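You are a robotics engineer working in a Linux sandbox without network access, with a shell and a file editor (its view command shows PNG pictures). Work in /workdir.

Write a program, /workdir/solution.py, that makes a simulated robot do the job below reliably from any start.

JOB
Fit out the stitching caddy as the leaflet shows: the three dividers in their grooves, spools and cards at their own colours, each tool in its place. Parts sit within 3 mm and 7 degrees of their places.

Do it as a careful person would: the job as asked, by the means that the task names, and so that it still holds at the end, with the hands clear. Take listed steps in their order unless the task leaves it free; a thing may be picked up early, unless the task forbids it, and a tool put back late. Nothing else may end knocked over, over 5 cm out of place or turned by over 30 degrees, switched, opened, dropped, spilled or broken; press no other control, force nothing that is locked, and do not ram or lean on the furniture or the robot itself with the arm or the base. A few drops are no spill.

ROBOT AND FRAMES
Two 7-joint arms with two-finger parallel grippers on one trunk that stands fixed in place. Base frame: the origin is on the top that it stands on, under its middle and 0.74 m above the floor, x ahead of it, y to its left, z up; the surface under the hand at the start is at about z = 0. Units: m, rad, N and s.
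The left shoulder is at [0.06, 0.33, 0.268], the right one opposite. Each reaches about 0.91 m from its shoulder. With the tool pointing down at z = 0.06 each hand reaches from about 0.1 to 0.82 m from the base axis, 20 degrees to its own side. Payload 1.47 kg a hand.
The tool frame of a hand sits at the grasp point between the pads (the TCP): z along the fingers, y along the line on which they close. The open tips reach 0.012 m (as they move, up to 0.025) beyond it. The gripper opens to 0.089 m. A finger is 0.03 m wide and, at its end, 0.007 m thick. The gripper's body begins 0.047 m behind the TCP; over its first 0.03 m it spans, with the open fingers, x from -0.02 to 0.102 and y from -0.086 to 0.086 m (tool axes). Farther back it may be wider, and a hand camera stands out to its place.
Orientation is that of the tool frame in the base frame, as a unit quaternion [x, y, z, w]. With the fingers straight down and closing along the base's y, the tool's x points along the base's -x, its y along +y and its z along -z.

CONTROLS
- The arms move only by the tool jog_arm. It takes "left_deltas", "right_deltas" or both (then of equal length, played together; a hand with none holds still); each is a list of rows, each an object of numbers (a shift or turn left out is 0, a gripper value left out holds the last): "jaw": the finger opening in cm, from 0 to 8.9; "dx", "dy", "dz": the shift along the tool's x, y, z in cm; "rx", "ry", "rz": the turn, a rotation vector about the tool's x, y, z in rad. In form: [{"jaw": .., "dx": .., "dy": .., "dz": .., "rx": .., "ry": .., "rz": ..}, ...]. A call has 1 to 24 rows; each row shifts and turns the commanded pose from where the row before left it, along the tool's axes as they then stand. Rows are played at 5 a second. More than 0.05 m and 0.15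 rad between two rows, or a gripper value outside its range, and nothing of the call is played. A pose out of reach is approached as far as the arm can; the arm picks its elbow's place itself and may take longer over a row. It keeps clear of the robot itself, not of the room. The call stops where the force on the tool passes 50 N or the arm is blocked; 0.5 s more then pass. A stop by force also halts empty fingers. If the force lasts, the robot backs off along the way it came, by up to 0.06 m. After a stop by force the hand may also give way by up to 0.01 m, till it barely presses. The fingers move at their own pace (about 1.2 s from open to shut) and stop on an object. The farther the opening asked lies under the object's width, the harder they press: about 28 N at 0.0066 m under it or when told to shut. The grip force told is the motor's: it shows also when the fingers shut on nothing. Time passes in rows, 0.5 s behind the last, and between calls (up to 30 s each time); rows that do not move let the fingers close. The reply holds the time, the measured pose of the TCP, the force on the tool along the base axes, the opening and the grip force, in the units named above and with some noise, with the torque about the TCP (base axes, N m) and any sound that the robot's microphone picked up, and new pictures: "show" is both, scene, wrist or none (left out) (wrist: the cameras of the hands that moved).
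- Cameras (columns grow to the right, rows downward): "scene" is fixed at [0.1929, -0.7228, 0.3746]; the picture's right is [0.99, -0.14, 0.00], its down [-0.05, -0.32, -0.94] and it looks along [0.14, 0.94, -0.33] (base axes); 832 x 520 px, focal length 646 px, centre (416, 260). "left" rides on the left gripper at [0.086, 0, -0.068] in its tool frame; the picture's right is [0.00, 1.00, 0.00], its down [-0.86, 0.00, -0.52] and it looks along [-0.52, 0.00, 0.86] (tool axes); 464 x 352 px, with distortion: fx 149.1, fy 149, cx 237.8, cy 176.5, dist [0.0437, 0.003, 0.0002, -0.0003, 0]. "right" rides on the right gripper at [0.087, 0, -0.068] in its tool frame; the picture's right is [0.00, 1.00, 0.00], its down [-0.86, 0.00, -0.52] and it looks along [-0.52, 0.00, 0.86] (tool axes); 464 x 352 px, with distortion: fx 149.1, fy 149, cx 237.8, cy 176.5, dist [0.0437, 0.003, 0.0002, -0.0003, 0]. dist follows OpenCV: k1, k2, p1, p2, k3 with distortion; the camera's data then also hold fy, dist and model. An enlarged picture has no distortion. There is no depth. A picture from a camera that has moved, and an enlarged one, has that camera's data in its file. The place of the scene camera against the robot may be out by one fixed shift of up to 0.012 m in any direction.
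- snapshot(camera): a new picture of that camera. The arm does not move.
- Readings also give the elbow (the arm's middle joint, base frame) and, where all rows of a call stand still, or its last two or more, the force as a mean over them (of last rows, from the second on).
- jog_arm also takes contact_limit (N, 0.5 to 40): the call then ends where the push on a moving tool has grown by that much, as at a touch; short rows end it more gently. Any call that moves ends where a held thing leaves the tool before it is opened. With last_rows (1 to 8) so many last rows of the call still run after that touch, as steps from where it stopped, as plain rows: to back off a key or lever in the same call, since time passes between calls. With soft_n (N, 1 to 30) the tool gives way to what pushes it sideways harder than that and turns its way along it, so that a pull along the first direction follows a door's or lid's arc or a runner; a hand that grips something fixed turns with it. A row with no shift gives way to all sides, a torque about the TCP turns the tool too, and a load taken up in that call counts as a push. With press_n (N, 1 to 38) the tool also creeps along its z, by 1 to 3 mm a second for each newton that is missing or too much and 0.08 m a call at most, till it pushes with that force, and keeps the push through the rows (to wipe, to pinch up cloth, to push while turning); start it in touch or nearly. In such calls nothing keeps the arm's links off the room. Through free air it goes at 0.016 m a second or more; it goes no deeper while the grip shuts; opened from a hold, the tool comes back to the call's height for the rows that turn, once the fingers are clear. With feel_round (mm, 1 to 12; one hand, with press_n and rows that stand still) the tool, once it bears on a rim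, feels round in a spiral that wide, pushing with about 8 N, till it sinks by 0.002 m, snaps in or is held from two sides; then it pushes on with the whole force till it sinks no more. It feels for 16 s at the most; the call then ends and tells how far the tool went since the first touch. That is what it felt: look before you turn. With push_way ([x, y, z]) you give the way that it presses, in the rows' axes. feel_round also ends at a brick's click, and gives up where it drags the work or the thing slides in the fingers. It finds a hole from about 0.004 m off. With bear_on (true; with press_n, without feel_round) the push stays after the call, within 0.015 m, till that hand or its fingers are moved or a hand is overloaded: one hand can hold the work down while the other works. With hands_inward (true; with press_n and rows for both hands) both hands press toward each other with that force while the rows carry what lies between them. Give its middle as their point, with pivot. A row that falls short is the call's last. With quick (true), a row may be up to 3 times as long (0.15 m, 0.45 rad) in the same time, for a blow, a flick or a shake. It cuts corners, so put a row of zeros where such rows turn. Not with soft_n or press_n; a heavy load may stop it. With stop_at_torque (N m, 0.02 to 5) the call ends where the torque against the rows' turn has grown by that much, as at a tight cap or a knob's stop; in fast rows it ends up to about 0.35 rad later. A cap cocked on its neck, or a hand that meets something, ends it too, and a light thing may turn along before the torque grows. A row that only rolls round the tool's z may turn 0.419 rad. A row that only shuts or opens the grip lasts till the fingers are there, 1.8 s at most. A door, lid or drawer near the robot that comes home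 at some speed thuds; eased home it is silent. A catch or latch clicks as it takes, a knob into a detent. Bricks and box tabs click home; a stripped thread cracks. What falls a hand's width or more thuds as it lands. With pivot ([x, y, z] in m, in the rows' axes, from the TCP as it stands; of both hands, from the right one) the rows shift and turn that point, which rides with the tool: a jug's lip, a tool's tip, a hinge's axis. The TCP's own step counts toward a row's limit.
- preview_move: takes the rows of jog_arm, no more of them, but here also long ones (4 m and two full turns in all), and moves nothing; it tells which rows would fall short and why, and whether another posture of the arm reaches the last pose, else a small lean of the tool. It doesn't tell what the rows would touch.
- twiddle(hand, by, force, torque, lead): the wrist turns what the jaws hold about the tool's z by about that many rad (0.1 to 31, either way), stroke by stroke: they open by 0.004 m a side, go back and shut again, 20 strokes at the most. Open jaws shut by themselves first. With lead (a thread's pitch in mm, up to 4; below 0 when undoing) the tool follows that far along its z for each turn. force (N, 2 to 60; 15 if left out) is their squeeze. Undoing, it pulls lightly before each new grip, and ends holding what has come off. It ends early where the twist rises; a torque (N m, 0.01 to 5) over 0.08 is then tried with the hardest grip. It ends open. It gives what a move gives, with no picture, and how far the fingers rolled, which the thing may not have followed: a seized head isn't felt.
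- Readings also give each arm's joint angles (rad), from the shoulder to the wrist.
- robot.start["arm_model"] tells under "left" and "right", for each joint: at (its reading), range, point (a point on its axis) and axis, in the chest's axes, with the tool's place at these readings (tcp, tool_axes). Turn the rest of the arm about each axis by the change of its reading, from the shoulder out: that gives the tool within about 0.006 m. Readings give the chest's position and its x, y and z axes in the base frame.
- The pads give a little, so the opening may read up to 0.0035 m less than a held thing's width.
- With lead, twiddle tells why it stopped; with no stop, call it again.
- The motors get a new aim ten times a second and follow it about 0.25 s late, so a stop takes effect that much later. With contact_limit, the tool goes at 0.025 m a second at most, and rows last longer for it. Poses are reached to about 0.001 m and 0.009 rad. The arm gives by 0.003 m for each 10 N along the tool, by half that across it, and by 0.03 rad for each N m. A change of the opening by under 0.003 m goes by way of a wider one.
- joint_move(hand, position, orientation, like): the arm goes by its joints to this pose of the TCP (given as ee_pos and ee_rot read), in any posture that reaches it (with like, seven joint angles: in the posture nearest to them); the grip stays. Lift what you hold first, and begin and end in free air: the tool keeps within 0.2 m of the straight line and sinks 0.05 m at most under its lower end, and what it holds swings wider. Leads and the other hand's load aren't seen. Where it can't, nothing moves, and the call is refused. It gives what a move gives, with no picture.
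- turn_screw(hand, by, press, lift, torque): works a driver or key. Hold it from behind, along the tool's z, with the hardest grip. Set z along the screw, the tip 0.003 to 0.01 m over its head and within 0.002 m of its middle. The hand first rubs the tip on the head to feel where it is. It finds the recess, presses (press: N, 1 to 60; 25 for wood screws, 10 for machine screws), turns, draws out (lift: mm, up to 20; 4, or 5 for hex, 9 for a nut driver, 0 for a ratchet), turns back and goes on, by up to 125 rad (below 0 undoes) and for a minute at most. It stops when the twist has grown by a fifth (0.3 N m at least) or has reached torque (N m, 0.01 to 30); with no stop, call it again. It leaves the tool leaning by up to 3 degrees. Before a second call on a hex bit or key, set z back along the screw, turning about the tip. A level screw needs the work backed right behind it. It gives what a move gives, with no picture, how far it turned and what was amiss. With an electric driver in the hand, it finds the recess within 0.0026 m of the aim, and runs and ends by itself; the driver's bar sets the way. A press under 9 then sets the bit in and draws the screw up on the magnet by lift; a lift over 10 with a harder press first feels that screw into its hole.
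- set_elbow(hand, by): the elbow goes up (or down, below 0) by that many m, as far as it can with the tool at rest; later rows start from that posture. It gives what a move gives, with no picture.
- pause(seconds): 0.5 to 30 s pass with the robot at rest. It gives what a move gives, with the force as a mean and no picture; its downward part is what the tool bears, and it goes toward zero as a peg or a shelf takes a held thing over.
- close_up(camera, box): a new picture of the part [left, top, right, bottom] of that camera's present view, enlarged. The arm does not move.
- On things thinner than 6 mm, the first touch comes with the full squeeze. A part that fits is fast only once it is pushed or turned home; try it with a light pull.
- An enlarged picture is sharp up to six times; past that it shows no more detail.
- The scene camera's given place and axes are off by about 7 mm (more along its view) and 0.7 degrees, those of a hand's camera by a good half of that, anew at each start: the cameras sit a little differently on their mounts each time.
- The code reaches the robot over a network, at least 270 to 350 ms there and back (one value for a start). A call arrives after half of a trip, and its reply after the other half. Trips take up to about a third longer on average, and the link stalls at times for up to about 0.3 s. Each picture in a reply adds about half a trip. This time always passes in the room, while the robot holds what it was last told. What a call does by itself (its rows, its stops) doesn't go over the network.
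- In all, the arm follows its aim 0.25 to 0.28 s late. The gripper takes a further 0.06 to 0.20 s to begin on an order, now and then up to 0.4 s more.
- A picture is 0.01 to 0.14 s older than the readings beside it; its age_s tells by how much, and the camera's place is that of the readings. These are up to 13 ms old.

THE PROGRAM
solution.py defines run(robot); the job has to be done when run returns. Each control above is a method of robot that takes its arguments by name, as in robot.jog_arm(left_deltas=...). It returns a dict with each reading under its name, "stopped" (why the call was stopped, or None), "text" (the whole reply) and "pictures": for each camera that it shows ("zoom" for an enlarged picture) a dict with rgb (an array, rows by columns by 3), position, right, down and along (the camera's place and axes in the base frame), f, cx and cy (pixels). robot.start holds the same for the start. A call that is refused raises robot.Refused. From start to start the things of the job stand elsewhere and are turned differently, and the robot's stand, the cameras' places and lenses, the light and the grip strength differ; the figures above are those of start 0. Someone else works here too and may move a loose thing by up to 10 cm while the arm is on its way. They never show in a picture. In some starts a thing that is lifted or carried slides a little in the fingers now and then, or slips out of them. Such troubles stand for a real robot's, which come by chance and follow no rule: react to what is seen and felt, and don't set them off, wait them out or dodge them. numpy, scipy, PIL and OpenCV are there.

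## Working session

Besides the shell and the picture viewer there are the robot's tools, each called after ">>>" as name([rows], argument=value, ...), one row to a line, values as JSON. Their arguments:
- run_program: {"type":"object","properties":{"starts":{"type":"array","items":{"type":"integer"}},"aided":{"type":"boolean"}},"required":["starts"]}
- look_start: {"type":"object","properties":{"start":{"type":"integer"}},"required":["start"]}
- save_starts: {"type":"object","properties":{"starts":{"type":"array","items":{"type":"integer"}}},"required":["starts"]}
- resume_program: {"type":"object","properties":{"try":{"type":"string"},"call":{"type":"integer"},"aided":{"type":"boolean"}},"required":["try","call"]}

Start 0 reads:
clock: 0.0
left_ee_pos: [0.4003, 0.2325, 0.3337]
left_ee_rot: [0.0, 1.0, 0.0, 0.0]
left_wrist_force: [0.3, 0.6, 0.0]
left_moment: [-0.01, -0.01, -0.04]
left_opening: 0.0888
left_gripper_force: 0.2
left_joint angles: [0.63, -0.443, -0.276, 2.147, -0.119, 1.424, -2.744]
left_elbow: [0.0044, 0.3893, 0.5505]
right_ee_pos: [0.3751, -0.1124, 0.3363]
right_ee_rot: [0.0, 1.0, 0.0, 0.0]
right_wrist_force: [1.1, 0.5, -0.5]
right_moment: [-0.01, -0.01, -0.03]
right_opening: 0.0887
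right_gripper_force: 0.0
right_joint angles: [0.836, -0.332, -0.194, 2.058, -0.063, 1.41, -2.478]
right_elbow: [0.0382, -0.3696, 0.5636]
chest position: [0.0001, 0.0001, 0.268]
chest axes: [[1.0, 0.0004, 0.0], [-0.0004, 1.0, 0.0], [0.0, 0.0, 1.0]]
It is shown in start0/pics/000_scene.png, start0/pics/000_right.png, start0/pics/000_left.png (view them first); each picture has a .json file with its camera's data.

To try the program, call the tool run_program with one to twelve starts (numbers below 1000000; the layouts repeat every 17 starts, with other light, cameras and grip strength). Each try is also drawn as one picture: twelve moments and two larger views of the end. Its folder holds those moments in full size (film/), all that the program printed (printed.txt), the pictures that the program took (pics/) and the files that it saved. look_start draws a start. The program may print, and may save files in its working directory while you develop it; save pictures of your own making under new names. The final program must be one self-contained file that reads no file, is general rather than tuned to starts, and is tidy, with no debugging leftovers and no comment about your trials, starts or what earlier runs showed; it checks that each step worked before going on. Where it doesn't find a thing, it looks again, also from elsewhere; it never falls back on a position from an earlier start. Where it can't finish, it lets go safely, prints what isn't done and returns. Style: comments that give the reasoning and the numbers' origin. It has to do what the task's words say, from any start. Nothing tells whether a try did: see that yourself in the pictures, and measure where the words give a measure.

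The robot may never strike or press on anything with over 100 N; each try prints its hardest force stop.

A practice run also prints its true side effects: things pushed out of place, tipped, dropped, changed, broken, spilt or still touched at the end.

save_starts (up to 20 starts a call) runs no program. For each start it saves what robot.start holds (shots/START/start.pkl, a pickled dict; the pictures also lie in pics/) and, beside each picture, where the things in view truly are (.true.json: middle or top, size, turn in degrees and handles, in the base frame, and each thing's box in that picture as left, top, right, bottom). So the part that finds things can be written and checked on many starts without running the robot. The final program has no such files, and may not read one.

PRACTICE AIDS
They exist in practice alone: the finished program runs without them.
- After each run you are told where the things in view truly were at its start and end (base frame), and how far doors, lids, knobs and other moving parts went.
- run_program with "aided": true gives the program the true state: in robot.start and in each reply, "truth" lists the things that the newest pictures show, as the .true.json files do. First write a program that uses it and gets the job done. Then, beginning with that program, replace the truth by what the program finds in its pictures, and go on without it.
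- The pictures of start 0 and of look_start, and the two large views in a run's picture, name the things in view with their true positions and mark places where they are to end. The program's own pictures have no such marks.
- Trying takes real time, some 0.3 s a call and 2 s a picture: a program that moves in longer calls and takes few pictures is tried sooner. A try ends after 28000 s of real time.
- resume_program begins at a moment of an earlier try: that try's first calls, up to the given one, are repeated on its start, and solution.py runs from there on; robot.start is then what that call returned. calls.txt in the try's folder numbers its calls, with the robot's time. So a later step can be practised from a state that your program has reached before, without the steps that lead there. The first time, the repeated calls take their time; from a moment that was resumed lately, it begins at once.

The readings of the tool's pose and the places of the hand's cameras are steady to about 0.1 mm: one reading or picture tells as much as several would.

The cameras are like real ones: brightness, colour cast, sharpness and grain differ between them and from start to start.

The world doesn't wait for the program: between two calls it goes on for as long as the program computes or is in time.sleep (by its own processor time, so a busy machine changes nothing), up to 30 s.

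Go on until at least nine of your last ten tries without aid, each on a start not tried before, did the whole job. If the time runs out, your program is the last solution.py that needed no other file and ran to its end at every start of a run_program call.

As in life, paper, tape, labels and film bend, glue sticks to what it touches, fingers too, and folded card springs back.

```bash
cd /workdir; ls -laR . | head -50; cat start0/pics/*.json; nproc; free -g; python3 -c "import sys, numpy, scipy, cv2, PIL; print(sys.version, numpy.__version__, scipy.__version__, cv2.__version__, PIL.__version__)"
```

```text
.:
total 16
drwxr-xr-x  4 agent agent 4096 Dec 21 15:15 .
drwxr-xr-x 22 root  root  4096 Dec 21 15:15 ..
drwxr-xr-x  2 agent agent 4096 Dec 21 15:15 pics
drwxr-xr-x  3 agent agent 4096 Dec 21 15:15 start0

./pics:
total 8
drwxr-xr-x 2 agent agent 4096 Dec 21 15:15 .
drwxr-xr-x 4 agent agent 4096 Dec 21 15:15 ..

./start0:
total 12
drwxr-xr-x 3 agent agent 4096 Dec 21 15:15 .
drwxr-xr-x 4 agent agent 4096 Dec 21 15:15 ..
drwxr-xr-x 2 agent agent 4096 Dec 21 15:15 pics

./start0/pics:
total 1112
drwxr-xr-x 2 agent agent   4096 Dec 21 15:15 .
drwxr-xr-x 3 agent agent   4096 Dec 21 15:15 ..
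-rw-r--r-- 1 agent agent    272 Jan  1  1970 000_left.json
-rw-r--r-- 1 agent agent 236107 Jan  1  1970 000_left.png
-rw-r--r-- 1 agent agent    274 Jan  1  1970 000_right.json
-rw-r--r-- 1 agent agent 253121 Jan  1  1970 000_right.png
-rw-r--r-- 1 agent agent    198 Jan  1  1970 000_scene.json
-rw-r--r-- 1 agent agent 625361 Jan  1  1970 000_scene.png
{"position": [0.3145, 0.233, 0.4018], "right": [0.0004, 1.0, -0.0021], "down": [0.8557, 0.0008, 0.5175], "along": [0.5175, -0.0019, -0.8557], "f": 149.1, "cx": 237.8, "cy": 176.5, "fy": 149.0, "dist": [0.0437, 0.003, 0.0002, -0.0003, 0], "model": "radial", "age_s": 0.118}{"position": [0.2891, -0.1124, 0.4043], "right": [0.0009, 1.0, -0.0019], "down": [0.8556, 0.0001, 0.5176], "along": [0.5176, -0.0021, -0.8556], "f": 149.1, "cx": 237.8, "cy": 176.5, "fy": 149.0, "dist": [0.0437, 0.003, 0.0002, -0.0003, 0], "model": "radial", "age_s": 0.113}{"position": [0.1929, -0.7228, 0.3746], "right": [0.9896, -0.144, 0.0], "down": [-0.0471, -0.3239, -0.9449], "along": [0.1361, 0.9351, -0.3273], "f": 646.5, "cx": 416.0, "cy": 260.0, "age_s": 0.119}2
               total        used        free      shared  buff/cache   available
Mem:               3           0           3           0           0           3
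Swap:              0           0           0
3.13.15 (main, Aug  5 2026, 12:25:43) [GCC 15.3.0] 2.3.5 1.16.1 4.12.0 12.3.0
```

View /workdir/start0/pics/000_scene.png

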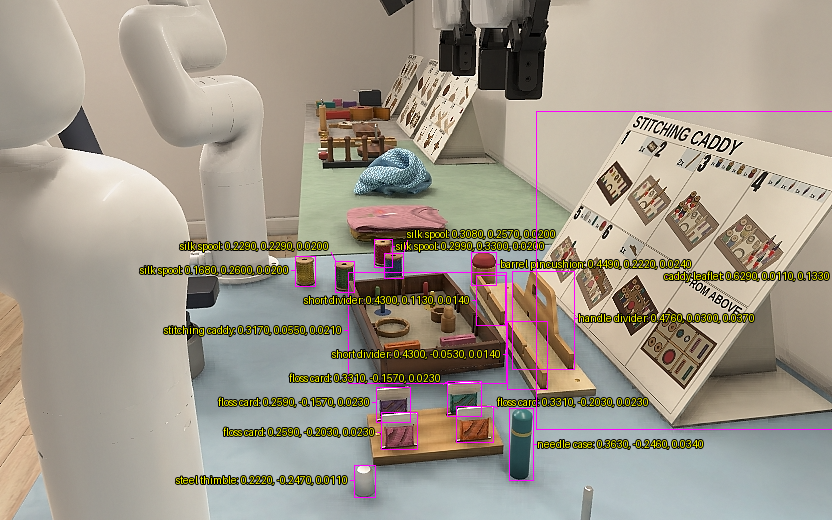

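View /workdir/start0/pics/000_right.png

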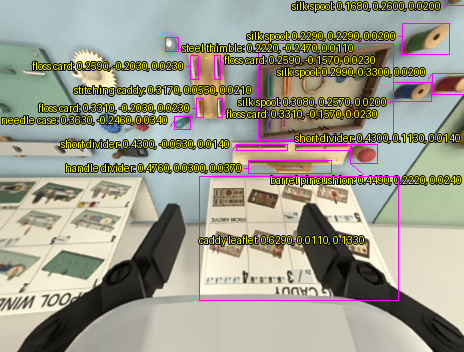

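View /workdir/start0/pics/000_left.png

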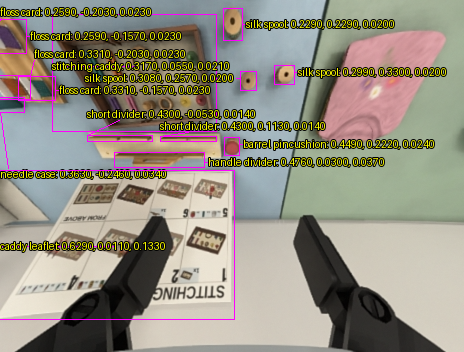

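>>> save_starts(starts=[0,1,2,3,4,5,6,7,8,9,10,11,12,13,14,15,16])

```text
shots/0: start.pkl, pics/000_scene.true.json, pics/000_right.true.json, pics/000_left.true.json
shots/1: start.pkl, pics/000_scene.true.json, pics/000_right.true.json, pics/000_left.true.json
shots/2: start.pkl, pics/000_scene.true.json, pics/000_right.true.json, pics/000_left.true.json
shots/3: start.pkl, pics/000_scene.true.json, pics/000_right.true.json, pics/000_left.true.json
shots/4: start.pkl, pics/000_scene.true.json, pics/000_right.true.json, pics/000_left.true.json
shots/5: start.pkl, pics/000_scene.true.json, pics/000_right.true.json, pics/000_left.true.json
shots/6: start.pkl, pics/000_scene.true.json, pics/000_right.true.json, pics/000_left.true.json
shots/7: start.pkl, pics/000_scene.true.json, pics/000_right.true.json, pics/000_left.true.json
shots/8: start.pkl, pics/000_scene.true.json, pics/000_right.true.json, pics/000_left.true.json
shots/9: start.pkl, pics/000_scene.true.json, pics/000_right.true.json, pics/000_left.true.json
shots/10: start.pkl, pics/000_scene.true.json, pics/000_right.true.json, pics/000_left.true.json
shots/11: start.pkl, pics/000_scene.true.json, pics/000_right.true.json, pics/000_left.true.json
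shots/12: start.pkl, pics/000_scene.true.json, pics/000_right.true.json, pics/000_left.true.json
shots/13: start.pkl, pics/000_scene.true.json, pics/000_right.true.json, pics/000_left.true.json
shots/14: start.pkl, pics/000_scene.true.json, pics/000_right.true.json, pics/000_left.true.json
shots/15: start.pkl, pics/000_scene.true.json, pics/000_right.true.json, pics/000_left.true.json
shots/16: start.pkl, pics/000_scene.true.json, pics/000_right.true.json, pics/000_left.true.json
```

>>> look_start(start=1)

```text
clock: 0.0
left_ee_pos: [0.4055, 0.2233, 0.2836]
left_ee_rot: [-0.001, 1.0, 0.0, 0.001]
left_wrist_force: [0.5, -0.7, 0.2]
left_moment: [0.01, 0.01, 0.02]
left_opening: 0.0888
left_gripper_force: 0.0
left_joint angles: [1.426, -0.691, -0.862, 2.239, -0.513, 1.417, -2.361]
left_elbow: [0.077, 0.497, 0.5172]
right_ee_pos: [0.4833, -0.0952, 0.2626]
right_ee_rot: [0.0, 1.0, 0.0, 0.0]
right_wrist_force: [0.0, 0.2, 0.4]
right_moment: [0.0, -0.01, -0.01]
right_opening: 0.0885
right_gripper_force: 0.0
right_joint angles: [0.415, 0.026, 0.091, 1.909, -0.003, 1.204, -2.634]
right_elbow: [0.1133, -0.3014, 0.5578]
chest position: [-0.0001, 0.0001, 0.268]
chest axes: [[1.0, 0.0004, 0.0], [-0.0004, 1.0, 0.0], [0.0, 0.0, 1.0]]
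pictures: runs/002_start1/pics/000_scene.png, runs/002_start1/pics/000_right.png, runs/002_start1/pics/000_left.png
```

```bash
cd /workdir; ls -R shots/0; cat shots/0/pics/000_scene.true.json | python3 -m json.tool | head -300; python3 -c "
import pickle
d=pickle.load(open('shots/0/start.pkl','rb'))
for k,v in d.items():
    if k!='pictures': print(k, v)
for k,v in d['pictures'].items():
    print(k,{a:(b if a!='rgb' else b.shape) for a,b in v.items()})
"
```

```text
shots/0:
pics
start.pkl

shots/0/pics:
000_left.json
000_left.png
000_left.true.json
000_right.json
000_right.png
000_right.true.json
000_scene.json
000_scene.png
000_scene.true.json
{
    "time_s": 0.0,
    "things": [
        {
            "name": "stitching caddy",
            "centre": [
                0.317,
                0.055,
                0.021
            ],
            "size": [
                0.24,
                0.15,
                0.041
            ],
            "yaw": -84.0,
            "tilt": 0,
            "foot_top_z": [
                0.0,
                0.041
            ],
            "box": [
                348,
                272,
                506,
                383
            ]
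        },
        {
            "name": "handle divider",
            "centre": [
                0.476,
                0.03,
                0.037
            ],
            "size": [
                0.225,
                0.006,
                0.074
            ],
            "yaw": -90.0,
            "tilt": 0,
            "foot_top_z": [
                0.0,
                0.074
            ],
            "box": [
                512,
                271,
                574,
                369
            ]
        },
        {
            "name": "short divider",
            "centre": [
                0.43,
                0.113,
                0.014
            ],
            "size": [
                0.135,
                0.006,
                0.028
            ],
            "yaw": -90.0,
            "tilt": 0,
            "foot_top_z": [
                0.0,
                0.028
            ],
            "box": [
                476,
                275,
                505,
                325
            ]
        },
        {
            "name": "short divider",
            "centre": [
                0.43,
                -0.053,
                0.014
            ],
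            "size": [
                0.135,
                0.006,
                0.028
            ],
            "yaw": -90.0,
            "tilt": 0,
            "foot_top_z": [
                0.0,
                0.028
            ],
            "box": [
                507,
                321,
                547,
                389
            ]
        },
        {
            "name": "silk spool",
            "centre": [
                0.299,
                0.33,
                0.02
            ],
            "size": [
                0.03,
                0.029,
                0.04
            ],
            "yaw": 86.0,
            "tilt": 0,
            "foot_top_z": [
                0.0,
                0.04
            ],
            "box": [
                374,
                239,
                392,
                267
            ]
        },
        {
            "name": "silk spool",
            "centre": [
                0.168,
                0.26,
                0.02
            ],
            "size": [
                0.03,
                0.029,
                0.04
            ],
            "yaw": 158.0,
            "tilt": 0,
            "foot_top_z": [
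                0.0,
                0.04
            ],
            "box": [
                295,
                256,
                315,
                286
            ]
        },
        {
            "name": "silk spool",
            "centre": [
                0.229,
                0.229,
                0.02
            ],
            "size": [
                0.03,
                0.029,
                0.04
            ],
            "yaw": 137.0,
            "tilt": 0,
            "foot_top_z": [
                0.0,
                0.04
            ],
            "box": [
                335,
                261,
                354,
                292
            ]
        },
        {
            "name": "silk spool",
            "centre": [
                0.308,
                0.257,
                0.02
            ],
            "size": [
                0.03,
                0.029,
                0.04
            ],
            "yaw": 162.0,
            "tilt": 0,
            "foot_top_z": [
                0.0,
                0.04
            ],
            "box": [
                384,
                253,
                403,
                278
            ]
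        },
        {
            "name": "floss card",
            "centre": [
                0.259,
                -0.203,
                0.023
            ],
            "size": [
                0.008,
                0.034,
                0.046
            ],
            "yaw": -90.0,
            "tilt": 0,
            "foot_top_z": [
                0.0,
                0.046
            ],
            "box": [
                381,
                412,
                417,
                449
            ]
        },
        {
            "name": "floss card",
            "centre": [
                0.259,
                -0.157,
                0.023
            ],
            "size": [
                0.008,
                0.034,
                0.046
            ],
            "yaw": -90.0,
            "tilt": 0,
            "foot_top_z": [
                0.0,
                0.046
            ],
            "box": [
                376,
                387,
                410,
                422
            ]
        },
        {
            "name": "floss card",
            "centre": [
                0.331,
                -0.203,
                0.023
            ],
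            "size": [
                0.008,
                0.034,
                0.046
            ],
            "yaw": -90.0,
            "tilt": 0,
            "foot_top_z": [
                0.0,
                0.046
            ],
            "box": [
                456,
                406,
                493,
                442
            ]
        },
        {
            "name": "floss card",
            "centre": [
                0.331,
                -0.157,
                0.023
            ],
            "size": [
                0.008,
                0.034,
                0.046
            ],
            "yaw": -90.0,
            "tilt": 0,
            "foot_top_z": [
                0.0,
                0.046
            ],
            "box": [
                447,
                381,
                481,
stopped None
text clock: 0.0
left_ee_pos: [0.4003, 0.2325, 0.3337]
left_ee_rot: [0.0, 1.0, 0.0, 0.0]
left_wrist_force: [0.3, 0.6, 0.0]
left_moment: [-0.01, -0.01, -0.04]
left_opening: 0.0888
left_gripper_force: 0.2
left_joint angles: [0.63, -0.443, -0.276, 2.147, -0.119, 1.424, -2.744]
left_elbow: [0.0044, 0.3893, 0.5505]
right_ee_pos: [0.3751, -0.1124, 0.3363]
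right_ee_rot: [0.0, 1.0, 0.0, 0.0]
right_wrist_force: [1.1, 0.5, -0.5]
right_moment: [-0.01, -0.01, -0.03]
right_opening: 0.0887
right_gripper_force: 0.0
right_joint angles: [0.836, -0.332, -0.194, 2.058, -0.063, 1.41, -2.478]
right_elbow: [0.0382, -0.3696, 0.5636]
chest position: [0.0001, 0.0001, 0.268]
chest axes: [[1.0, 0.0004, 0.0], [-0.0004, 1.0, 0.0], [0.0, 0.0, 1.0]]
clock 0.0
left_ee_pos [0.4003, 0.2325, 0.3337]
left_ee_rot [0.0, 1.0, 0.0, 0.0]
left_wrist_force [0.3, 0.6, 0.0]
left_moment [-0.01, -0.01, -0.04]
left_opening 0.0888
left_gripper_force 0.2
left_joint angles [0.63, -0.443, -0.276, 2.147, -0.119, 1.424, -2.744]
left_elbow [0.0044, 0.3893, 0.5505]
right_ee_pos [0.3751, -0.1124, 0.3363]
right_ee_rot [0.0, 1.0, 0.0, 0.0]
right_wrist_force [1.1, 0.5, -0.5]
right_moment [-0.01, -0.01, -0.03]
right_opening 0.0887
right_gripper_force 0.0
right_joint angles [0.836, -0.332, -0.194, 2.058, -0.063, 1.41, -2.478]
right_elbow [0.0382, -0.3696, 0.5636]
chest position [0.0001, 0.0001, 0.268]
chest axes [[1.0, 0.0004, 0.0], [-0.0004, 1.0, 0.0], [0.0, 0.0, 1.0]]
arm_model {'left': {'at': [0.63006, -0.44331, -0.27594, 2.1471, -0.11851, 1.42401, -2.74418], 'range': [[-3.05433, 3.05433], [-2.02458, 2.05949], [-3.05433, 3.05433], [-0.05236, 3.15905], [-3.05433, 3.05433], [-1.65806, 3.10669], [-3.05433, 3.05433]], 'point': [[0.06, 0.33, 0.0], [0.06, 0.33, 0.0], [-0.0415, 0.404, 0.2647], [0.0038, 0.3887, 0.2864], [0.3301, 0.2618, 0.3124], [0.3301, 0.2618, 0.3124], [0.4002, 0.2324, 0.2154]], 'axis': [[0.0, 0.0, -1.0], [0.5892, 0.808, 0.0], [0.3465, -0.2527, -0.9034], [0.3681, 0.9224, -0.1168], [-0.9123, 0.3826, 0.1462], [0.3867, 0.9222, 0.0], [0.0, -0.0001, 1.0]], 'slides': [False, False, False, False, False, False, False], 'tcp': [0.4002, 0.2324, 0.0656], 'tool_axes': [[-1.0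, -0.0004, 0.0], [-0.0004, 1.0, 0.0], [0.0, 0.0001, -1.0]]}, 'right': {'at': [0.83636, -0.33144, -0.19286, 2.05827, -0.06336, 1.40953, -2.47802], 'range': [[-3.05433, 3.05433], [-2.02458, 2.05949], [-3.05433, 3.05433], [-0.05236, 3.15905], [-3.05433, 3.05433], [-1.65806, 3.10669], [-3.05433, 3.05433]], 'point': [[0.06, -0.33, 0.0], [0.06, -0.33, 0.0], [-0.0039, -0.4008, 0.2771], [0.0362, -0.3714, 0.2939], [0.3153, -0.1593, 0.3152], [0.3153, -0.1593, 0.3152], [0.3751, -0.1124, 0.2182]], 'axis': [[0.0, 0.0, 1.0], [-0.7422, 0.6702, 0.0], [-0.2181, -0.2415, 0.9456], [-0.607, 0.7923, 0.0624], [0.7774, 0.6082, -0.1607], [-0.6162, 0.7876, 0.0], [0.0, -0.0001, -1.0]], 'slides': [False, False, False, False, False, False, False], 'tcp': [0.3751, -0.1124, 0.0684], 'tool_axes': [[-1.0, -0.0003, 0.0], [-0.0003, 1.0, -0.0001], [0.0, -0.0001, -1.0]]}}
scene {'position': array([ 0.1929, -0.7228,  0.3746]), 'right': array([ 0.9896, -0.144 ,  0.    ]), 'down': array([-0.0471, -0.3239, -0.9449]), 'along': array([ 0.1361,  0.9351, -0.3273]), 'f': 646.5, 'cx': 416.0, 'cy': 260.0, 'age_s': 0.119, 'rgb': (520, 832, 3)}
right {'position': array([ 0.2891, -0.1124,  0.4043]), 'right': array([ 9.0e-04,  1.0e+00, -1.9e-03]), 'down': array([8.556e-01, 1.000e-04, 5.176e-01]), 'along': array([ 0.5176, -0.0021, -0.8556]), 'f': 149.1, 'cx': 237.8, 'cy': 176.5, 'fy': 149.0, 'dist': array([ 0.0437,  0.003 ,  0.0002, -0.0003,  0.    ]), 'model': 'radial', 'age_s': 0.113, 'rgb': (352, 464, 3)}
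left {'position': array([0.3145, 0.233 , 0.4018]), 'right': array([ 4.0e-04,  1.0e+00, -2.1e-03]), 'down': array([8.557e-01, 8.000e-04, 5.175e-01]), 'along': array([ 0.5175, -0.0019, -0.8557]), 'f': 149.1, 'cx': 237.8, 'cy': 176.5, 'fy': 149.0, 'dist': array([ 0.0437,  0.003 ,  0.0002, -0.0003,  0.    ]), 'model': 'radial', 'age_s': 0.118, 'rgb': (352, 464, 3)}
```

View /workdir/runs/002_start1/pics/000_scene.png

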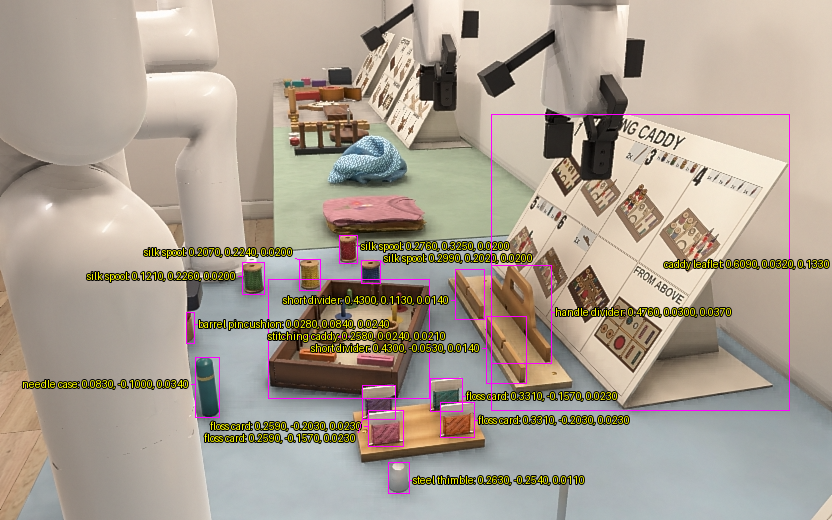

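```bash
cd /workdir; cat > /tmp/tab.py <<'E'
import json,glob,pickle
for s in range(17):
    seen={}
    for cam in ['scene','left','right']:
        d=json.load(open(f'shots/{s}/pics/000_{cam}.true.json'))
        for t in d['things']:
            k=(t['name'],tuple(t['centre']))
            seen.setdefault(k,[t,[]])[1].append(cam[0])
        if s==0: print({k:v for k,v in d.items() if k!='things'})
    st=pickle.load(open(f'shots/{s}/start.pkl','rb'))
    print('---',s, st['left_ee_pos'], st['right_ee_pos'], st['pictures']['scene']['position'], st['pictures']['scene']['along'], st['pictures']['scene']['f'])
    for k,(t,c) in sorted(seen.items()):
        if s>0 and ('divider' in t['name'] or 'card' in t['name']): 
            print('   ',t['name'],t['centre'],t['yaw'],end=';'); continue
        print('  ',t['name'],t['centre'],t['size'] if s==0 else '',t['yaw'],t['tilt'],''.join(c), {a:b for a,b in t.items() if a not in ('name','centre','size','yaw','tilt','box','foot_top_z')})
E
python3 /tmp/tab.py
```

```text
{'time_s': 0.0}
{'time_s': 0.0}
{'time_s': 0.0}
--- 0 [0.4003, 0.2325, 0.3337] [0.3751, -0.1124, 0.3363] [ 0.1929 -0.7228  0.3746] [ 0.1361  0.9351 -0.3273] 646.5
   barrel pincushion [0.449, 0.222, 0.024] [0.038, 0.038, 0.048] 96.0 0 slr {}
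   caddy leaflet [0.629, 0.011, 0.133] [0.42, 0.193, 0.265] -89.0 0 slr {}
   floss card [0.259, -0.203, 0.023] [0.008, 0.034, 0.046] -90.0 0 slr {}
   floss card [0.259, -0.157, 0.023] [0.008, 0.034, 0.046] -90.0 0 slr {}
   floss card [0.331, -0.203, 0.023] [0.008, 0.034, 0.046] -90.0 0 slr {}
   floss card [0.331, -0.157, 0.023] [0.008, 0.034, 0.046] -90.0 0 slr {}
   handle divider [0.476, 0.03, 0.037] [0.225, 0.006, 0.074] -90.0 0 slr {}
   needle case [0.363, -0.246, 0.034] [0.018, 0.018, 0.067] -77.0 0 slr {}
   short divider [0.43, -0.053, 0.014] [0.135, 0.006, 0.028] -90.0 0 slr {}
   short divider [0.43, 0.113, 0.014] [0.135, 0.006, 0.028] -90.0 0 slr {}
   silk spool [0.168, 0.26, 0.02] [0.03, 0.029, 0.04] 158.0 0 slr {}
   silk spool [0.229, 0.229, 0.02] [0.03, 0.029, 0.04] 137.0 0 slr {}
   silk spool [0.299, 0.33, 0.02] [0.03, 0.029, 0.04] 86.0 0 slr {}
   silk spool [0.308, 0.257, 0.02] [0.03, 0.029, 0.04] 162.0 0 slr {}
   steel thimble [0.222, -0.247, 0.011] [0.019, 0.019, 0.022] -178.0 0 slr {}
   stitching caddy [0.317, 0.055, 0.021] [0.24, 0.15, 0.041] -84.0 0 slr {}
--- 1 [0.4055, 0.2233, 0.2836] [0.4833, -0.0952, 0.2626] [ 0.1815 -0.7454  0.418 ] [ 0.1896  0.9089 -0.3714] 671.7
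   barrel pincushion [0.028, 0.084, 0.024]  -91.0 0 slr {}
   caddy leaflet [0.609, 0.032, 0.133]  -87.0 0 slr {}
    floss card [0.259, -0.203, 0.023] -90.0;    floss card [0.259, -0.157, 0.023] -90.0;    floss card [0.331, -0.203, 0.023] -90.0;    floss card [0.331, -0.157, 0.023] -90.0;    handle divider [0.476, 0.03, 0.037] -90.0;   needle case [0.083, -0.1, 0.034]  -6.0 0 slr {}
    short divider [0.43, -0.053, 0.014] -90.0;    short divider [0.43, 0.113, 0.014] -90.0;   silk spool [0.121, 0.226, 0.02]  83.0 0 slr {}
   silk spool [0.207, 0.224, 0.02]  -156.0 0 slr {}
   silk spool [0.276, 0.325, 0.02]  49.0 0 slr {}
   silk spool [0.299, 0.202, 0.02]  -95.0 0 slr {}
   steel thimble [0.263, -0.254, 0.011]  158.0 0 slr {}
   stitching caddy [0.258, 0.024, 0.021]  -111.0 0 slr {}
--- 2 [0.3561, 0.2959, 0.3317] [0.5686, -0.0627, 0.2729] [0.049  0.7898 0.384 ] [ 0.374  -0.8745 -0.3088] 714.3
   barrel pincushion [0.304, 0.287, 0.024]  -13.0 0 slr {}
   caddy leaflet [0.611, -0.015, 0.133]  -90.0 0 slr {}
    floss card [0.259, -0.203, 0.023] -90.0;    floss card [0.259, -0.157, 0.023] -90.0;    floss card [0.331, -0.203, 0.023] -90.0;    floss card [0.331, -0.157, 0.023] -90.0;   folded t-shirt [0.346, 0.516, 0.03]  -89.0 0 slr {}
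    handle divider [0.476, 0.03, 0.037] -90.0;   needle case [0.208, -0.25, 0.034]  145.0 0 slr {}
    short divider [0.43, -0.053, 0.014] -90.0;    short divider [0.43, 0.113, 0.014] -90.0;   silk spool [0.245, 0.232, 0.02]  -157.0 0 slr {}
   silk spool [0.316, 0.186, 0.02]  161.0 0 slr {}
   silk spool [0.389, 0.348, 0.02]  63.0 0 slr {}
   silk spool [0.439, 0.238, 0.02]  -101.0 0 slr {}
   stitching caddy [0.287, 0.026, 0.021]  -95.0 0 slr {}
--- 3 [0.3776, 0.2672, 0.342] [0.3837, -0.0786, 0.3159] [0.1039 0.8667 0.3722] [ 0.2861 -0.9193 -0.2703] 714.3
   barrel pincushion [0.431, 0.263, 0.024]  27.0 0 slr {}
   caddy leaflet [0.613, 0.008, 0.133]  -91.0 0 slr {}
    floss card [0.259, -0.203, 0.023] -90.0;    floss card [0.259, -0.157, 0.023] -90.0;    floss card [0.331, -0.203, 0.023] -90.0;    floss card [0.331, -0.157, 0.023] -90.0;    handle divider [0.476, 0.03, 0.037] -90.0;   needle case [0.193, 0.065, 0.034]  63.0 0 slr {}
    short divider [0.43, -0.053, 0.014] -90.0;    short divider [0.43, 0.113, 0.014] -90.0;   silk spool [0.114, 0.143, 0.02]  80.0 0 slr {}
   silk spool [0.205, 0.262, 0.02]  -31.0 0 slr {}
   silk spool [0.291, 0.241, 0.02]  -41.0 0 slr {}
   silk spool [0.396, 0.331, 0.02]  81.0 0 slr {}
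   steel thimble [0.478, -0.31, 0.011]  -30.0 0 slr {}
   stitching caddy [0.305, 0.03, 0.021]  -90.0 0 slr {}
--- 4 [0.4479, 0.2826, 0.2489] [0.4523, -0.0972, 0.28] [0.113  0.3176 0.9726] [ 0.1171 -0.2862 -0.951 ] 639.6
   barrel pincushion [0.032, 0.166, 0.024]  94.0 0 slr {}
   caddy leaflet [0.616, 0.082, 0.133]  -87.0 0 slr {}
    floss card [0.259, -0.203, 0.023] -90.0;    floss card [0.259, -0.157, 0.023] -90.0;    floss card [0.331, -0.203, 0.023] -90.0;    floss card [0.331, -0.157, 0.023] -90.0;    handle divider [0.476, 0.03, 0.037] -90.0;   needle case [0.227, -0.25, 0.034]  -60.0 0 slr {}
    short divider [0.43, -0.053, 0.014] -90.0;    short divider [0.43, 0.113, 0.014] -90.0;   silk spool [0.203, 0.352, 0.02]  -115.0 0 slr {}
   silk spool [0.297, 0.239, 0.02]  121.0 0 slr {}
   silk spool [0.369, 0.211, 0.02]  7.0 0 slr {}
   silk spool [0.436, 0.306, 0.02]  -176.0 0 slr {}
   steel thimble [0.15, -0.19, 0.011]  -89.0 0 slr {}
   stitching caddy [0.297, 0.031, 0.021]  -75.0 0 slr {}
--- 5 [0.3863, 0.469, 0.3521] [0.4552, 0.0836, 0.2783] [0.0577 1.1326 0.3725] [ 0.2085 -0.9295 -0.3043] 697.4
   barrel pincushion [0.153, 0.632, 0.024]  66.0 0 slr {}
    floss card [0.259, 0.097, 0.023] -90.0;    floss card [0.259, 0.143, 0.023] -90.0;    floss card [0.331, 0.097, 0.023] -90.0;    floss card [0.331, 0.143, 0.023] -90.0;    handle divider [0.476, 0.33, 0.037] -90.0;   needle case [0.244, 0.068, 0.034]  -61.0 0 slr {}
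    short divider [0.43, 0.247, 0.014] -90.0;    short divider [0.43, 0.413, 0.014] -90.0;   silk spool [0.077, 0.464, 0.02]  16.0 0 slr {}
   silk spool [0.207, 0.528, 0.02]  134.0 0 slr {}
   silk spool [0.291, 0.572, 0.02]  -151.0 0 slr {}
   silk spool [0.408, 0.528, 0.02]  -178.0 0 slr {}
   spindle gear [0.375, -0.06, 0.037]  -90.0 0 slr {}
   steel thimble [0.416, 0.028, 0.011]  -164.0 0 slr {}
   stitching caddy [0.271, 0.338, 0.021]  -83.0 0 slr {}
--- 6 [0.0682, 0.7303, 0.3002] [0.3854, 0.0691, 0.3431] [-0.0417  1.1967  0.4041] [ 0.2577 -0.9151 -0.3102] 714.3
   barrel pincushion [0.011, 0.592, 0.024]  -47.0 0 slr {}
   crank handle [0.4, -0.058, 0.02]  -90.0 0 slr {}
    floss card [0.209, 0.147, 0.023] -90.0;    floss card [0.209, 0.193, 0.023] -90.0;    floss card [0.281, 0.147, 0.023] -90.0;    floss card [0.281, 0.193, 0.023] -90.0;    handle divider [0.426, 0.38, 0.037] -90.0;   needle case [0.366, 0.153, 0.034]  -172.0 0 slr {}
    short divider [0.38, 0.297, 0.014] -90.0;    short divider [0.38, 0.463, 0.014] -90.0;   silk spool [0.118, 0.509, 0.02]  155.0 0 slr {}
   silk spool [0.129, 0.593, 0.02]  -32.0 0 slr {}
   silk spool [0.195, 0.543, 0.02]  -145.0 0 slr {}
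   silk spool [0.263, 0.671, 0.02]  54.0 0 slr {}
   spindle gear [0.325, -0.01, 0.037]  -90.0 0 slr {}
   stitching caddy [0.256, 0.372, 0.021]  -86.0 0 slr {}
--- 7 [0.0681, 0.7304, 0.2882] [0.4629, 0.0071, 0.2969] [-0.2214  1.1414  0.3587] [ 0.4792 -0.839  -0.2577] 714.3
   barrel pincushion [0.439, 0.524, 0.024]  -7.0 0 slr {}
   crank handle [0.45, -0.108, 0.02]  -90.0 0 slr {}
    floss card [0.259, 0.097, 0.023] -90.0;    floss card [0.259, 0.143, 0.023] -90.0;    floss card [0.331, 0.097, 0.023] -90.0;    floss card [0.331, 0.143, 0.023] -90.0;    handle divider [0.476, 0.33, 0.037] -90.0;   needle case [0.454, 0.127, 0.034]  60.0 0 slr {}
    short divider [0.43, 0.247, 0.014] -90.0;    short divider [0.43, 0.413, 0.014] -90.0;   silk spool [0.113, 0.651, 0.02]  -85.0 0 slr {}
   silk spool [0.175, 0.533, 0.02]  103.0 0 slr {}
   silk spool [0.207, 0.46, 0.02]  -42.0 0 slr {}
   silk spool [0.322, 0.52, 0.02]  -26.0 0 slr {}
   spindle gear [0.375, -0.06, 0.037]  -90.0 0 slr {}
   stitching caddy [0.268, 0.29, 0.021]  -83.0 0 slr {}
--- 8 [0.446, 0.2431, 0.2816] [0.3651, -0.1414, 0.3279] [0.0649 0.1945 1.001 ] [ 0.1667 -0.1957 -0.9664] 668.1
   barrel pincushion [0.161, 0.003, 0.024]  177.0 0 slr {}
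   caddy leaflet [0.602, 0.062, 0.133]  -90.0 0 slr {}
    floss card [0.259, -0.203, 0.023] -90.0;    floss card [0.259, -0.157, 0.023] -90.0;    floss card [0.331, -0.203, 0.023] -90.0;    floss card [0.331, -0.157, 0.023] -90.0;    handle divider [0.476, 0.03, 0.037] -90.0;   needle case [0.41, -0.239, 0.034]  160.0 0 slr {}
    short divider [0.43, -0.053, 0.014] -90.0;    short divider [0.43, 0.113, 0.014] -90.0;   silk spool [0.175, 0.312, 0.02]  -30.0 0 slr {}
   silk spool [0.177, 0.207, 0.02]  71.0 0 slr {}
   silk spool [0.185, 0.081, 0.02]  60.0 0 slr {}
   silk spool [0.342, 0.261, 0.02]  -141.0 0 slr {}
   steel thimble [0.306, -0.277, 0.011]  -115.0 0 slr {}
   stitching caddy [0.319, 0.044, 0.021]  -88.0 0 slr {}
--- 9 [0.4391, 0.2892, 0.2524] [0.4556, -0.0794, 0.2438] [-0.0915  1.1254  0.5127] [ 0.3808 -0.8714 -0.3095] 714.3
   barrel pincushion [0.16, 0.278, 0.024]  95.0 0 slr {}
   caddy leaflet [0.607, 0.034, 0.133]  -89.0 0 slr {}
    floss card [0.259, -0.203, 0.023] -90.0;    floss card [0.259, -0.157, 0.023] -90.0;    floss card [0.331, -0.203, 0.023] -90.0;    floss card [0.331, -0.157, 0.023] -90.0;    handle divider [0.476, 0.03, 0.037] -90.0;   needle case [0.472, -0.28, 0.034]  -65.0 0 slr {}
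    short divider [0.43, -0.053, 0.014] -90.0;    short divider [0.43, 0.113, 0.014] -90.0;   silk spool [0.16, 0.178, 0.02]  -60.0 0 slr {}
   silk spool [0.267, 0.283, 0.02]  -65.0 0 slr {}
   silk spool [0.32, 0.184, 0.02]  71.0 0 slr {}
   silk spool [0.423, 0.319, 0.02]  78.0 0 slr {}
   steel thimble [0.375, -0.121, 0.011]  67.0 0 slr {}
   stitching caddy [0.221, 0.028, 0.021]  165.0 0 slr {}
--- 10 [0.4121, 0.2104, 0.3201] [0.4392, -0.1458, 0.2785] [0.0996 0.8176 0.3214] [ 0.2958 -0.9307 -0.2153] 714.3
   barrel pincushion [0.36, 0.292, 0.024]  -138.0 0 slr {}
   caddy leaflet [0.602, 0.031, 0.133]  -88.0 0 slr {}
    floss card [0.259, -0.203, 0.023] -90.0;    floss card [0.259, -0.157, 0.023] -90.0;    floss card [0.331, -0.203, 0.023] -90.0;    floss card [0.331, -0.157, 0.023] -90.0;    handle divider [0.476, 0.03, 0.037] -90.0;   needle case [0.172, -0.221, 0.034]  40.0 0 slr {}
    short divider [0.43, -0.053, 0.014] -90.0;    short divider [0.43, 0.113, 0.014] -90.0;   silk spool [0.158, 0.168, 0.02]  -25.0 0 slr {}
   silk spool [0.213, 0.246, 0.02]  -5.0 0 slr {}
   silk spool [0.377, 0.234, 0.02]  179.0 0 slr {}
   spindle gear [0.375, -0.36, 0.037]  -90.0 0 slr {}
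   steel thimble [0.44, -0.191, 0.011]  -115.0 0 slr {}
   stitching caddy [0.323, 0.001, 0.021]  -91.0 0 slr {}
--- 11 [0.4127, 0.3385, 0.2683] [0.3776, -0.1032, 0.299] [-0.0353 -0.7404  0.3558] [ 0.5043  0.8226 -0.2626] 714.3
   barrel pincushion [0.55, 0.302, 0.024]  179.0 0 slr {}
    floss card [0.259, -0.203, 0.023] -90.0;    floss card [0.259, -0.157, 0.023] -90.0;    floss card [0.331, -0.203, 0.023] -90.0;    floss card [0.331, -0.157, 0.023] -90.0;   folded t-shirt [0.345, 0.516, 0.03]  -89.0 0 slr {}
   folded t-shirt [0.351, 0.522, 0.01]  -91.0 0 slr {}
    handle divider [0.476, 0.03, 0.037] -90.0;   needle case [0.421, -0.176, 0.034]  -123.0 0 slr {}
    short divider [0.43, -0.053, 0.014] -90.0;    short divider [0.43, 0.113, 0.014] -90.0;   silk spool [0.21, 0.221, 0.02]  -128.0 0 slr {}
   silk spool [0.264, 0.195, 0.02]  -102.0 0 slr {}
   silk spool [0.335, 0.169, 0.02]  176.0 0 slr {}
   steel thimble [0.283, -0.253, 0.011]  41.0 0 slr {}
   stitching caddy [0.29, -0.009, 0.021]  -98.0 0 slr {}
--- 12 [0.3434, 0.188, 0.3517] [0.4488, -0.1129, 0.2693] [-0.0251  0.0784  0.9468] [ 0.3395 -0.0811 -0.9371] 714.3
   barrel pincushion [0.113, 0.233, 0.024]  -56.0 0 slr {}
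   caddy leaflet [0.603, -0.067, 0.133]  -91.0 0 slr {}
    floss card [0.259, -0.203, 0.023] -90.0;    floss card [0.259, -0.157, 0.023] -90.0;    floss card [0.331, -0.203, 0.023] -90.0;    floss card [0.331, -0.157, 0.023] -90.0;    handle divider [0.476, 0.03, 0.037] -90.0;   needle case [0.088, -0.04, 0.034]  -11.0 0 slr {}
    short divider [0.43, -0.053, 0.014] -90.0;    short divider [0.43, 0.113, 0.014] -90.0;   silk spool [0.145, 0.068, 0.02]  -16.0 0 slr {}
   silk spool [0.198, 0.181, 0.02]  -47.0 0 slr {}
   silk spool [0.351, 0.287, 0.02]  -103.0 0 slr {}
   silk spool [0.373, 0.221, 0.02]  -66.0 0 slr {}
   steel thimble [0.42, -0.28, 0.011]  -38.0 0 slr {}
   stitching caddy [0.316, 0.058, 0.021]  -93.0 0 slr {}
--- 13 [0.3741, 0.2727, 0.3521] [0.3672, -0.1358, 0.3289] [0.0793 0.7656 0.5274] [ 0.2763 -0.8299 -0.4847] 683.4
   barrel pincushion [0.395, 0.232, 0.024]  101.0 0 slr {}
    floss card [0.259, -0.203, 0.023] -90.0;    floss card [0.259, -0.157, 0.023] -90.0;    floss card [0.331, -0.203, 0.023] -90.0;    floss card [0.331, -0.157, 0.023] -90.0;    handle divider [0.476, 0.03, 0.037] -90.0;   needle case [0.346, -0.309, 0.034]  -68.0 0 slr {}
    short divider [0.43, -0.053, 0.014] -90.0;    short divider [0.43, 0.113, 0.014] -90.0;   silk spool [0.129, 0.241, 0.02]  -20.0 0 slr {}
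   silk spool [0.131, 0.157, 0.02]  152.0 0 slr {}
   silk spool [0.234, 0.298, 0.02]  -166.0 0 slr {}
   silk spool [0.331, 0.275, 0.02]  -177.0 0 slr {}
   spindle gear [0.375, -0.36, 0.037]  -90.0 0 slr {}
   steel thimble [0.163, 0.066, 0.011]  155.0 0 slr {}
   stitching caddy [0.319, 0.005, 0.021]  -86.0 0 slr {}
--- 14 [0.4618, 0.2796, 0.2667] [0.3837, -0.0775, 0.2942] [ 0.0798 -0.7599  0.3183] [ 0.3559  0.9113 -0.2073] 714.3
   caddy leaflet [0.629, 0.03, 0.133]  -90.0 0 slr {}
    floss card [0.259, -0.203, 0.023] -90.0;    floss card [0.259, -0.157, 0.023] -90.0;    floss card [0.331, -0.203, 0.023] -90.0;    floss card [0.331, -0.157, 0.023] -90.0;   folded t-shirt [0.346, 0.516, 0.03]  -89.0 0 slr {}
   folded t-shirt [0.351, 0.521, 0.01]  -91.0 0 slr {}
    handle divider [0.476, 0.03, 0.037] -90.0;   needle case [0.18, 0.075, 0.034]  55.0 0 slr {}
    short divider [0.43, -0.053, 0.014] -90.0;    short divider [0.43, 0.113, 0.014] -90.0;   silk spool [0.198, 0.276, 0.02]  -179.0 0 slr {}
   silk spool [0.258, 0.265, 0.02]  16.0 0 slr {}
   silk spool [0.393, 0.193, 0.02]  67.0 0 slr {}
   steel thimble [0.504, -0.175, 0.011]  54.0 0 slr {}
   stitching caddy [0.325, 0.01, 0.021]  -85.0 0 slr {}
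--- 15 [0.3321, 0.4558, 0.3519] [0.3902, 0.0319, 0.3322] [0.1003 0.1402 1.0296] [ 0.1797  0.03   -0.9833] 642.1
   barrel pincushion [0.461, 0.432, 0.024]  45.0 0 slr {}
    floss card [0.259, -0.003, 0.023] -90.0;    floss card [0.259, 0.043, 0.023] -90.0;    floss card [0.331, -0.003, 0.023] -90.0;    floss card [0.331, 0.043, 0.023] -90.0;    handle divider [0.476, 0.23, 0.037] -90.0;   needle case [0.256, -0.065, 0.034]  63.0 0 slr {}
    short divider [0.43, 0.147, 0.014] -90.0;    short divider [0.43, 0.313, 0.014] -90.0;   silk spool [0.147, 0.256, 0.02]  -16.0 0 slr {}
   silk spool [0.149, 0.486, 0.02]  176.0 0 slr {}
   silk spool [0.271, 0.379, 0.02]  -97.0 0 slr {}
   silk spool [0.274, 0.472, 0.02]  -138.0 0 slr {}
   spindle gear [0.375, -0.16, 0.037]  -90.0 0 slr {}
   steel thimble [0.297, -0.091, 0.011]  -119.0 0 slr {}
   stitching caddy [0.279, 0.199, 0.021]  -94.0 0 slr {}
--- 16 [0.559, 0.3389, 0.2603] [0.3833, -0.0798, 0.3413] [0.0919 0.8378 0.4637] [ 0.3699 -0.8381 -0.401 ] 714.3
   barrel pincushion [0.335, 0.25, 0.024]  -174.0 0 slr {}
   caddy leaflet [0.618, 0.043, 0.133]  -92.0 0 slr {}
    floss card [0.259, -0.203, 0.023] -90.0;    floss card [0.259, -0.157, 0.023] -90.0;    floss card [0.331, -0.203, 0.023] -90.0;    floss card [0.331, -0.157, 0.023] -90.0;   folded t-shirt [0.345, 0.516, 0.03]  -89.0 0 slr {}
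    handle divider [0.476, 0.03, 0.037] -90.0;   needle case [0.151, 0.001, 0.034]  148.0 0 slr {}
    short divider [0.43, -0.053, 0.014] -90.0;    short divider [0.43, 0.113, 0.014] -90.0;   silk spool [0.22, 0.185, 0.02]  -25.0 0 slr {}
   silk spool [0.34, 0.317, 0.02]  -79.0 0 slr {}
   silk spool [0.393, 0.211, 0.02]  87.0 0 slr {}
   steel thimble [0.384, -0.195, 0.011]  -30.0 0 slr {}
   stitching caddy [0.272, 0.017, 0.021]  -97.0 0 slr {}
```

View /workdir/shots/0/pics/000_scene.png

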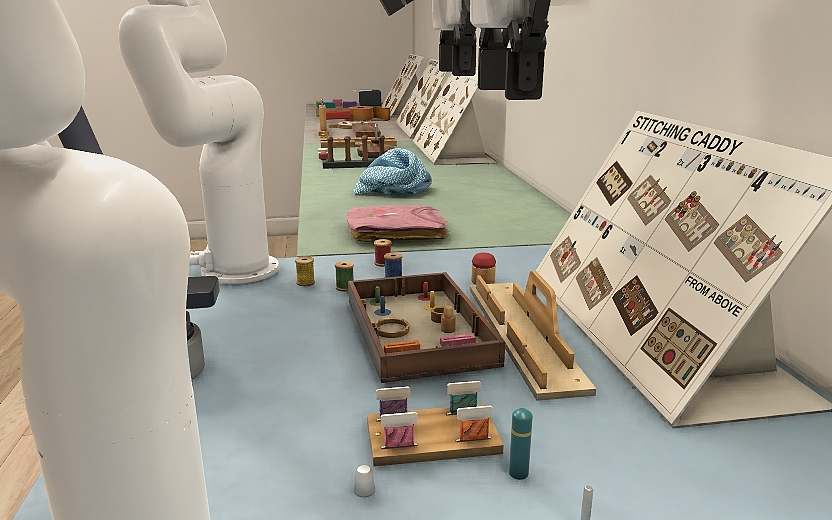

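```bash
cd /workdir; mkdir -p dev; cat > /tmp/mont.py <<'E'
from PIL import Image, ImageDraw
for n,ss in enumerate([range(1,5),range(5,9),range(9,13),range(13,17)]):
    M=Image.new('RGB',(832*2,520*2))
    for i,s in enumerate(ss):
        im=Image.open(f'shots/{s}/pics/000_scene.png').convert('RGB')
        ImageDraw.Draw(im).text((5,5),str(s),fill=(255,0,0))
        M.paste(im,(832*(i%2),520*(i//2)))
    M.save(f'dev/mont{n}.png')
E
python3 /tmp/mont.py
cat > solution.py <<'E'
def run(robot):
    for box in ([536,105,832,430],[580,125,720,260],[660,140,832,300],[540,200,680,345],[625,270,765,400],[340,260,520,390],[460,240,610,405],[345,370,545,505],[285,230,420,300]):
        r=robot.close_up(camera='scene',box=box)
        print(r['text'], {k:(v if k!='rgb' else v.shape) for k,v in r['pictures']['zoom'].items()})
    r=robot.close_up(camera='right',box=[190,170,410,310])
    print(r['text'], {k:(v if k!='rgb' else v.shape) for k,v in r['pictures']['zoom'].items()})
    r=robot.close_up(camera='right',box=[250,30,400,150])
    print(r['text'], {k:(v if k!='rgb' else v.shape) for k,v in r['pictures']['zoom'].items()})
    r=robot.close_up(camera='right',box=[0,0,464,352])
    print(r['text'], {k:(v if k!='rgb' else v.shape) for k,v in r['pictures']['zoom'].items()})
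E
```

```text
(no output)
```

>>> run_program(starts=[0])

```text
start 0: the program ran to its end; ended at 6 s after 12 calls; force stops 0; side effects: none; picture: runs/003_start0/film.png
truly, at the start (base frame, m): stitching caddy middle [0.317, 0.055, 0.021], turned -84.0 degrees; handle divider middle [0.476, 0.03, 0.037], turned -90.0 degrees; short divider middle [0.43, 0.113, 0.014], turned -90.0 degrees; short divider middle [0.43, -0.053, 0.014], turned -90.0 degrees; silk spool middle [0.299, 0.33, 0.02], turned 86.0 degrees; silk spool middle [0.168, 0.26, 0.02], turned 158.0 degrees; silk spool middle [0.229, 0.229, 0.02], turned 137.0 degrees; silk spool middle [0.308, 0.257, 0.02], turned 162.0 degrees; floss card middle [0.259, -0.203, 0.023], turned -90.0 degrees; floss card middle [0.259, -0.157, 0.023], turned -90.0 degrees; floss card middle [0.331, -0.203, 0.023], turned -90.0 degrees; floss card middle [0.331, -0.157, 0.023], turned -90.0 degrees; barrel pincushion middle [0.449, 0.222, 0.024], turned 96.0 degrees; needle case middle [0.363, -0.246, 0.034], turned -77.0 degrees; steel thimble middle [0.222, -0.247, 0.011], turned -178.0 degrees; caddy leaflet middle [0.629, 0.011, 0.133], turned -89.0 degrees
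truly, at the end (base frame, m): stitching caddy middle [0.317, 0.055, 0.021], turned -84.0 degrees; handle divider middle [0.476, 0.03, 0.037], turned -90.0 degrees; short divider middle [0.43, 0.113, 0.014], turned -90.0 degrees; short divider middle [0.43, -0.053, 0.014], turned -90.0 degrees; silk spool middle [0.299, 0.33, 0.02], turned 86.0 degrees; silk spool middle [0.168, 0.26, 0.02], turned 158.0 degrees; silk spool middle [0.229, 0.229, 0.02], turned 137.0 degrees; silk spool middle [0.308, 0.257, 0.02], turned 162.0 degrees; floss card middle [0.259, -0.203, 0.023], turned -90.0 degrees; floss card middle [0.259, -0.157, 0.023], turned -90.0 degrees; floss card middle [0.331, -0.203, 0.023], turned -90.0 degrees; floss card middle [0.331, -0.157, 0.023], turned -90.0 degrees; barrel pincushion middle [0.449, 0.222, 0.024], turned 96.0 degrees; needle case middle [0.363, -0.246, 0.034], turned -77.0 degrees; steel thimble middle [0.222, -0.247, 0.011], turned -178.0 degrees; caddy leaflet middle [0.629, 0.011, 0.133], turned -89.0 degrees
': 0.105, 'rgb': (520, 832, 3)}
4.00 times; it has an f, cx and cy of its own {'position': array([ 0.1929, -0.7228,  0.3746]), 'right': array([ 0.9896, -0.144 ,  0.    ]), 'down': array([-0.0471, -0.3239, -0.9449]), 'along': array([ 0.1361,  0.9351, -0.3273]), 'f': 2585.9, 'cx': -700.0, 'cy': -40.0, 'age_s': 0.133, 'rgb': (520, 832, 3)}
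4.00 times; it has an f, cx and cy of its own {'position': array([ 0.1929, -0.7228,  0.3746]), 'right': array([ 0.9896, -0.144 ,  0.    ]), 'down': array([-0.0471, -0.3239, -0.9449]), 'along': array([ 0.1361,  0.9351, -0.3273]), 'f': 2585.9, 'cx': 360.0, 'cy': 0.0, 'age_s': 0.115, 'rgb': (520, 832, 3)}
3.15 times; it has an f, cx and cy of its own {'position': array([ 0.1929, -0.7228,  0.3746]), 'right': array([ 0.9896, -0.144 ,  0.    ]), 'down': array([-0.0471, -0.3239, -0.9449]), 'along': array([ 0.1361,  0.9351, -0.3273]), 'f': 2037.3, 'cx': 41.0, 'cy': 63.0, 'age_s': 0.133, 'rgb': (520, 832, 3)}
3.85 times; it has an f, cx and cy of its own {'position': array([ 0.1929, -0.7228,  0.3746]), 'right': array([ 0.9896, -0.144 ,  0.    ]), 'down': array([-0.0471, -0.3239, -0.9449]), 'along': array([ 0.1361,  0.9351, -0.3273]), 'f': 2490.1, 'cx': 304.3, 'cy': -423.7, 'age_s': 0.115, 'rgb': (520, 832, 3)}
6.16 times; it has an f, cx and cy of its own {'position': array([ 0.1929, -0.7228,  0.3746]), 'right': array([ 0.9896, -0.144 ,  0.    ]), 'down': array([-0.0471, -0.3239, -0.9449]), 'along': array([ 0.1361,  0.9351, -0.3273]), 'f': 3984.1, 'cx': 807.3, 'cy': 229.2, 'age_s': 0.11, 'rgb': (520, 832, 3)}
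2.20 times; it has an f, cx and cy of its own {'position': array([ 0.2891, -0.1126,  0.4043]), 'right': array([ 0.0013,  1.    , -0.0019]), 'down': array([ 8.556e-01, -2.000e-04,  5.176e-01]), 'along': array([ 0.5176, -0.0023, -0.8556]), 'f': 328.4, 'cx': 104.7, 'cy': 42.7, 'age_s': 0.123, 'rgb': (354, 464, 3)}
3.07 times; it has an f, cx and cy of its own {'position': array([ 0.2891, -0.1126,  0.4043]), 'right': array([ 0.0013,  1.    , -0.0018]), 'down': array([ 8.556e-01, -2.000e-04,  5.176e-01]), 'along': array([ 0.5176, -0.0023, -0.8556]), 'f': 457.2, 'cx': -22.8, 'cy': 431.7, 'age_s': 0.108, 'rgb': (354, 464, 3)}
1.07 times; it has an f, cx and cy of its own {'position': array([ 0.2891, -0.1126,  0.4043]), 'right': array([ 0.0013,  1.    , -0.0019]), 'down': array([ 8.556e-01, -2.000e-04,  5.176e-01]), 'along': array([ 0.5176, -0.0023, -0.8556]), 'f': 158.9, 'cx': 233.2, 'cy': 177.7, 'age_s': 0.113, 'rgb': (354, 464, 3)}
```

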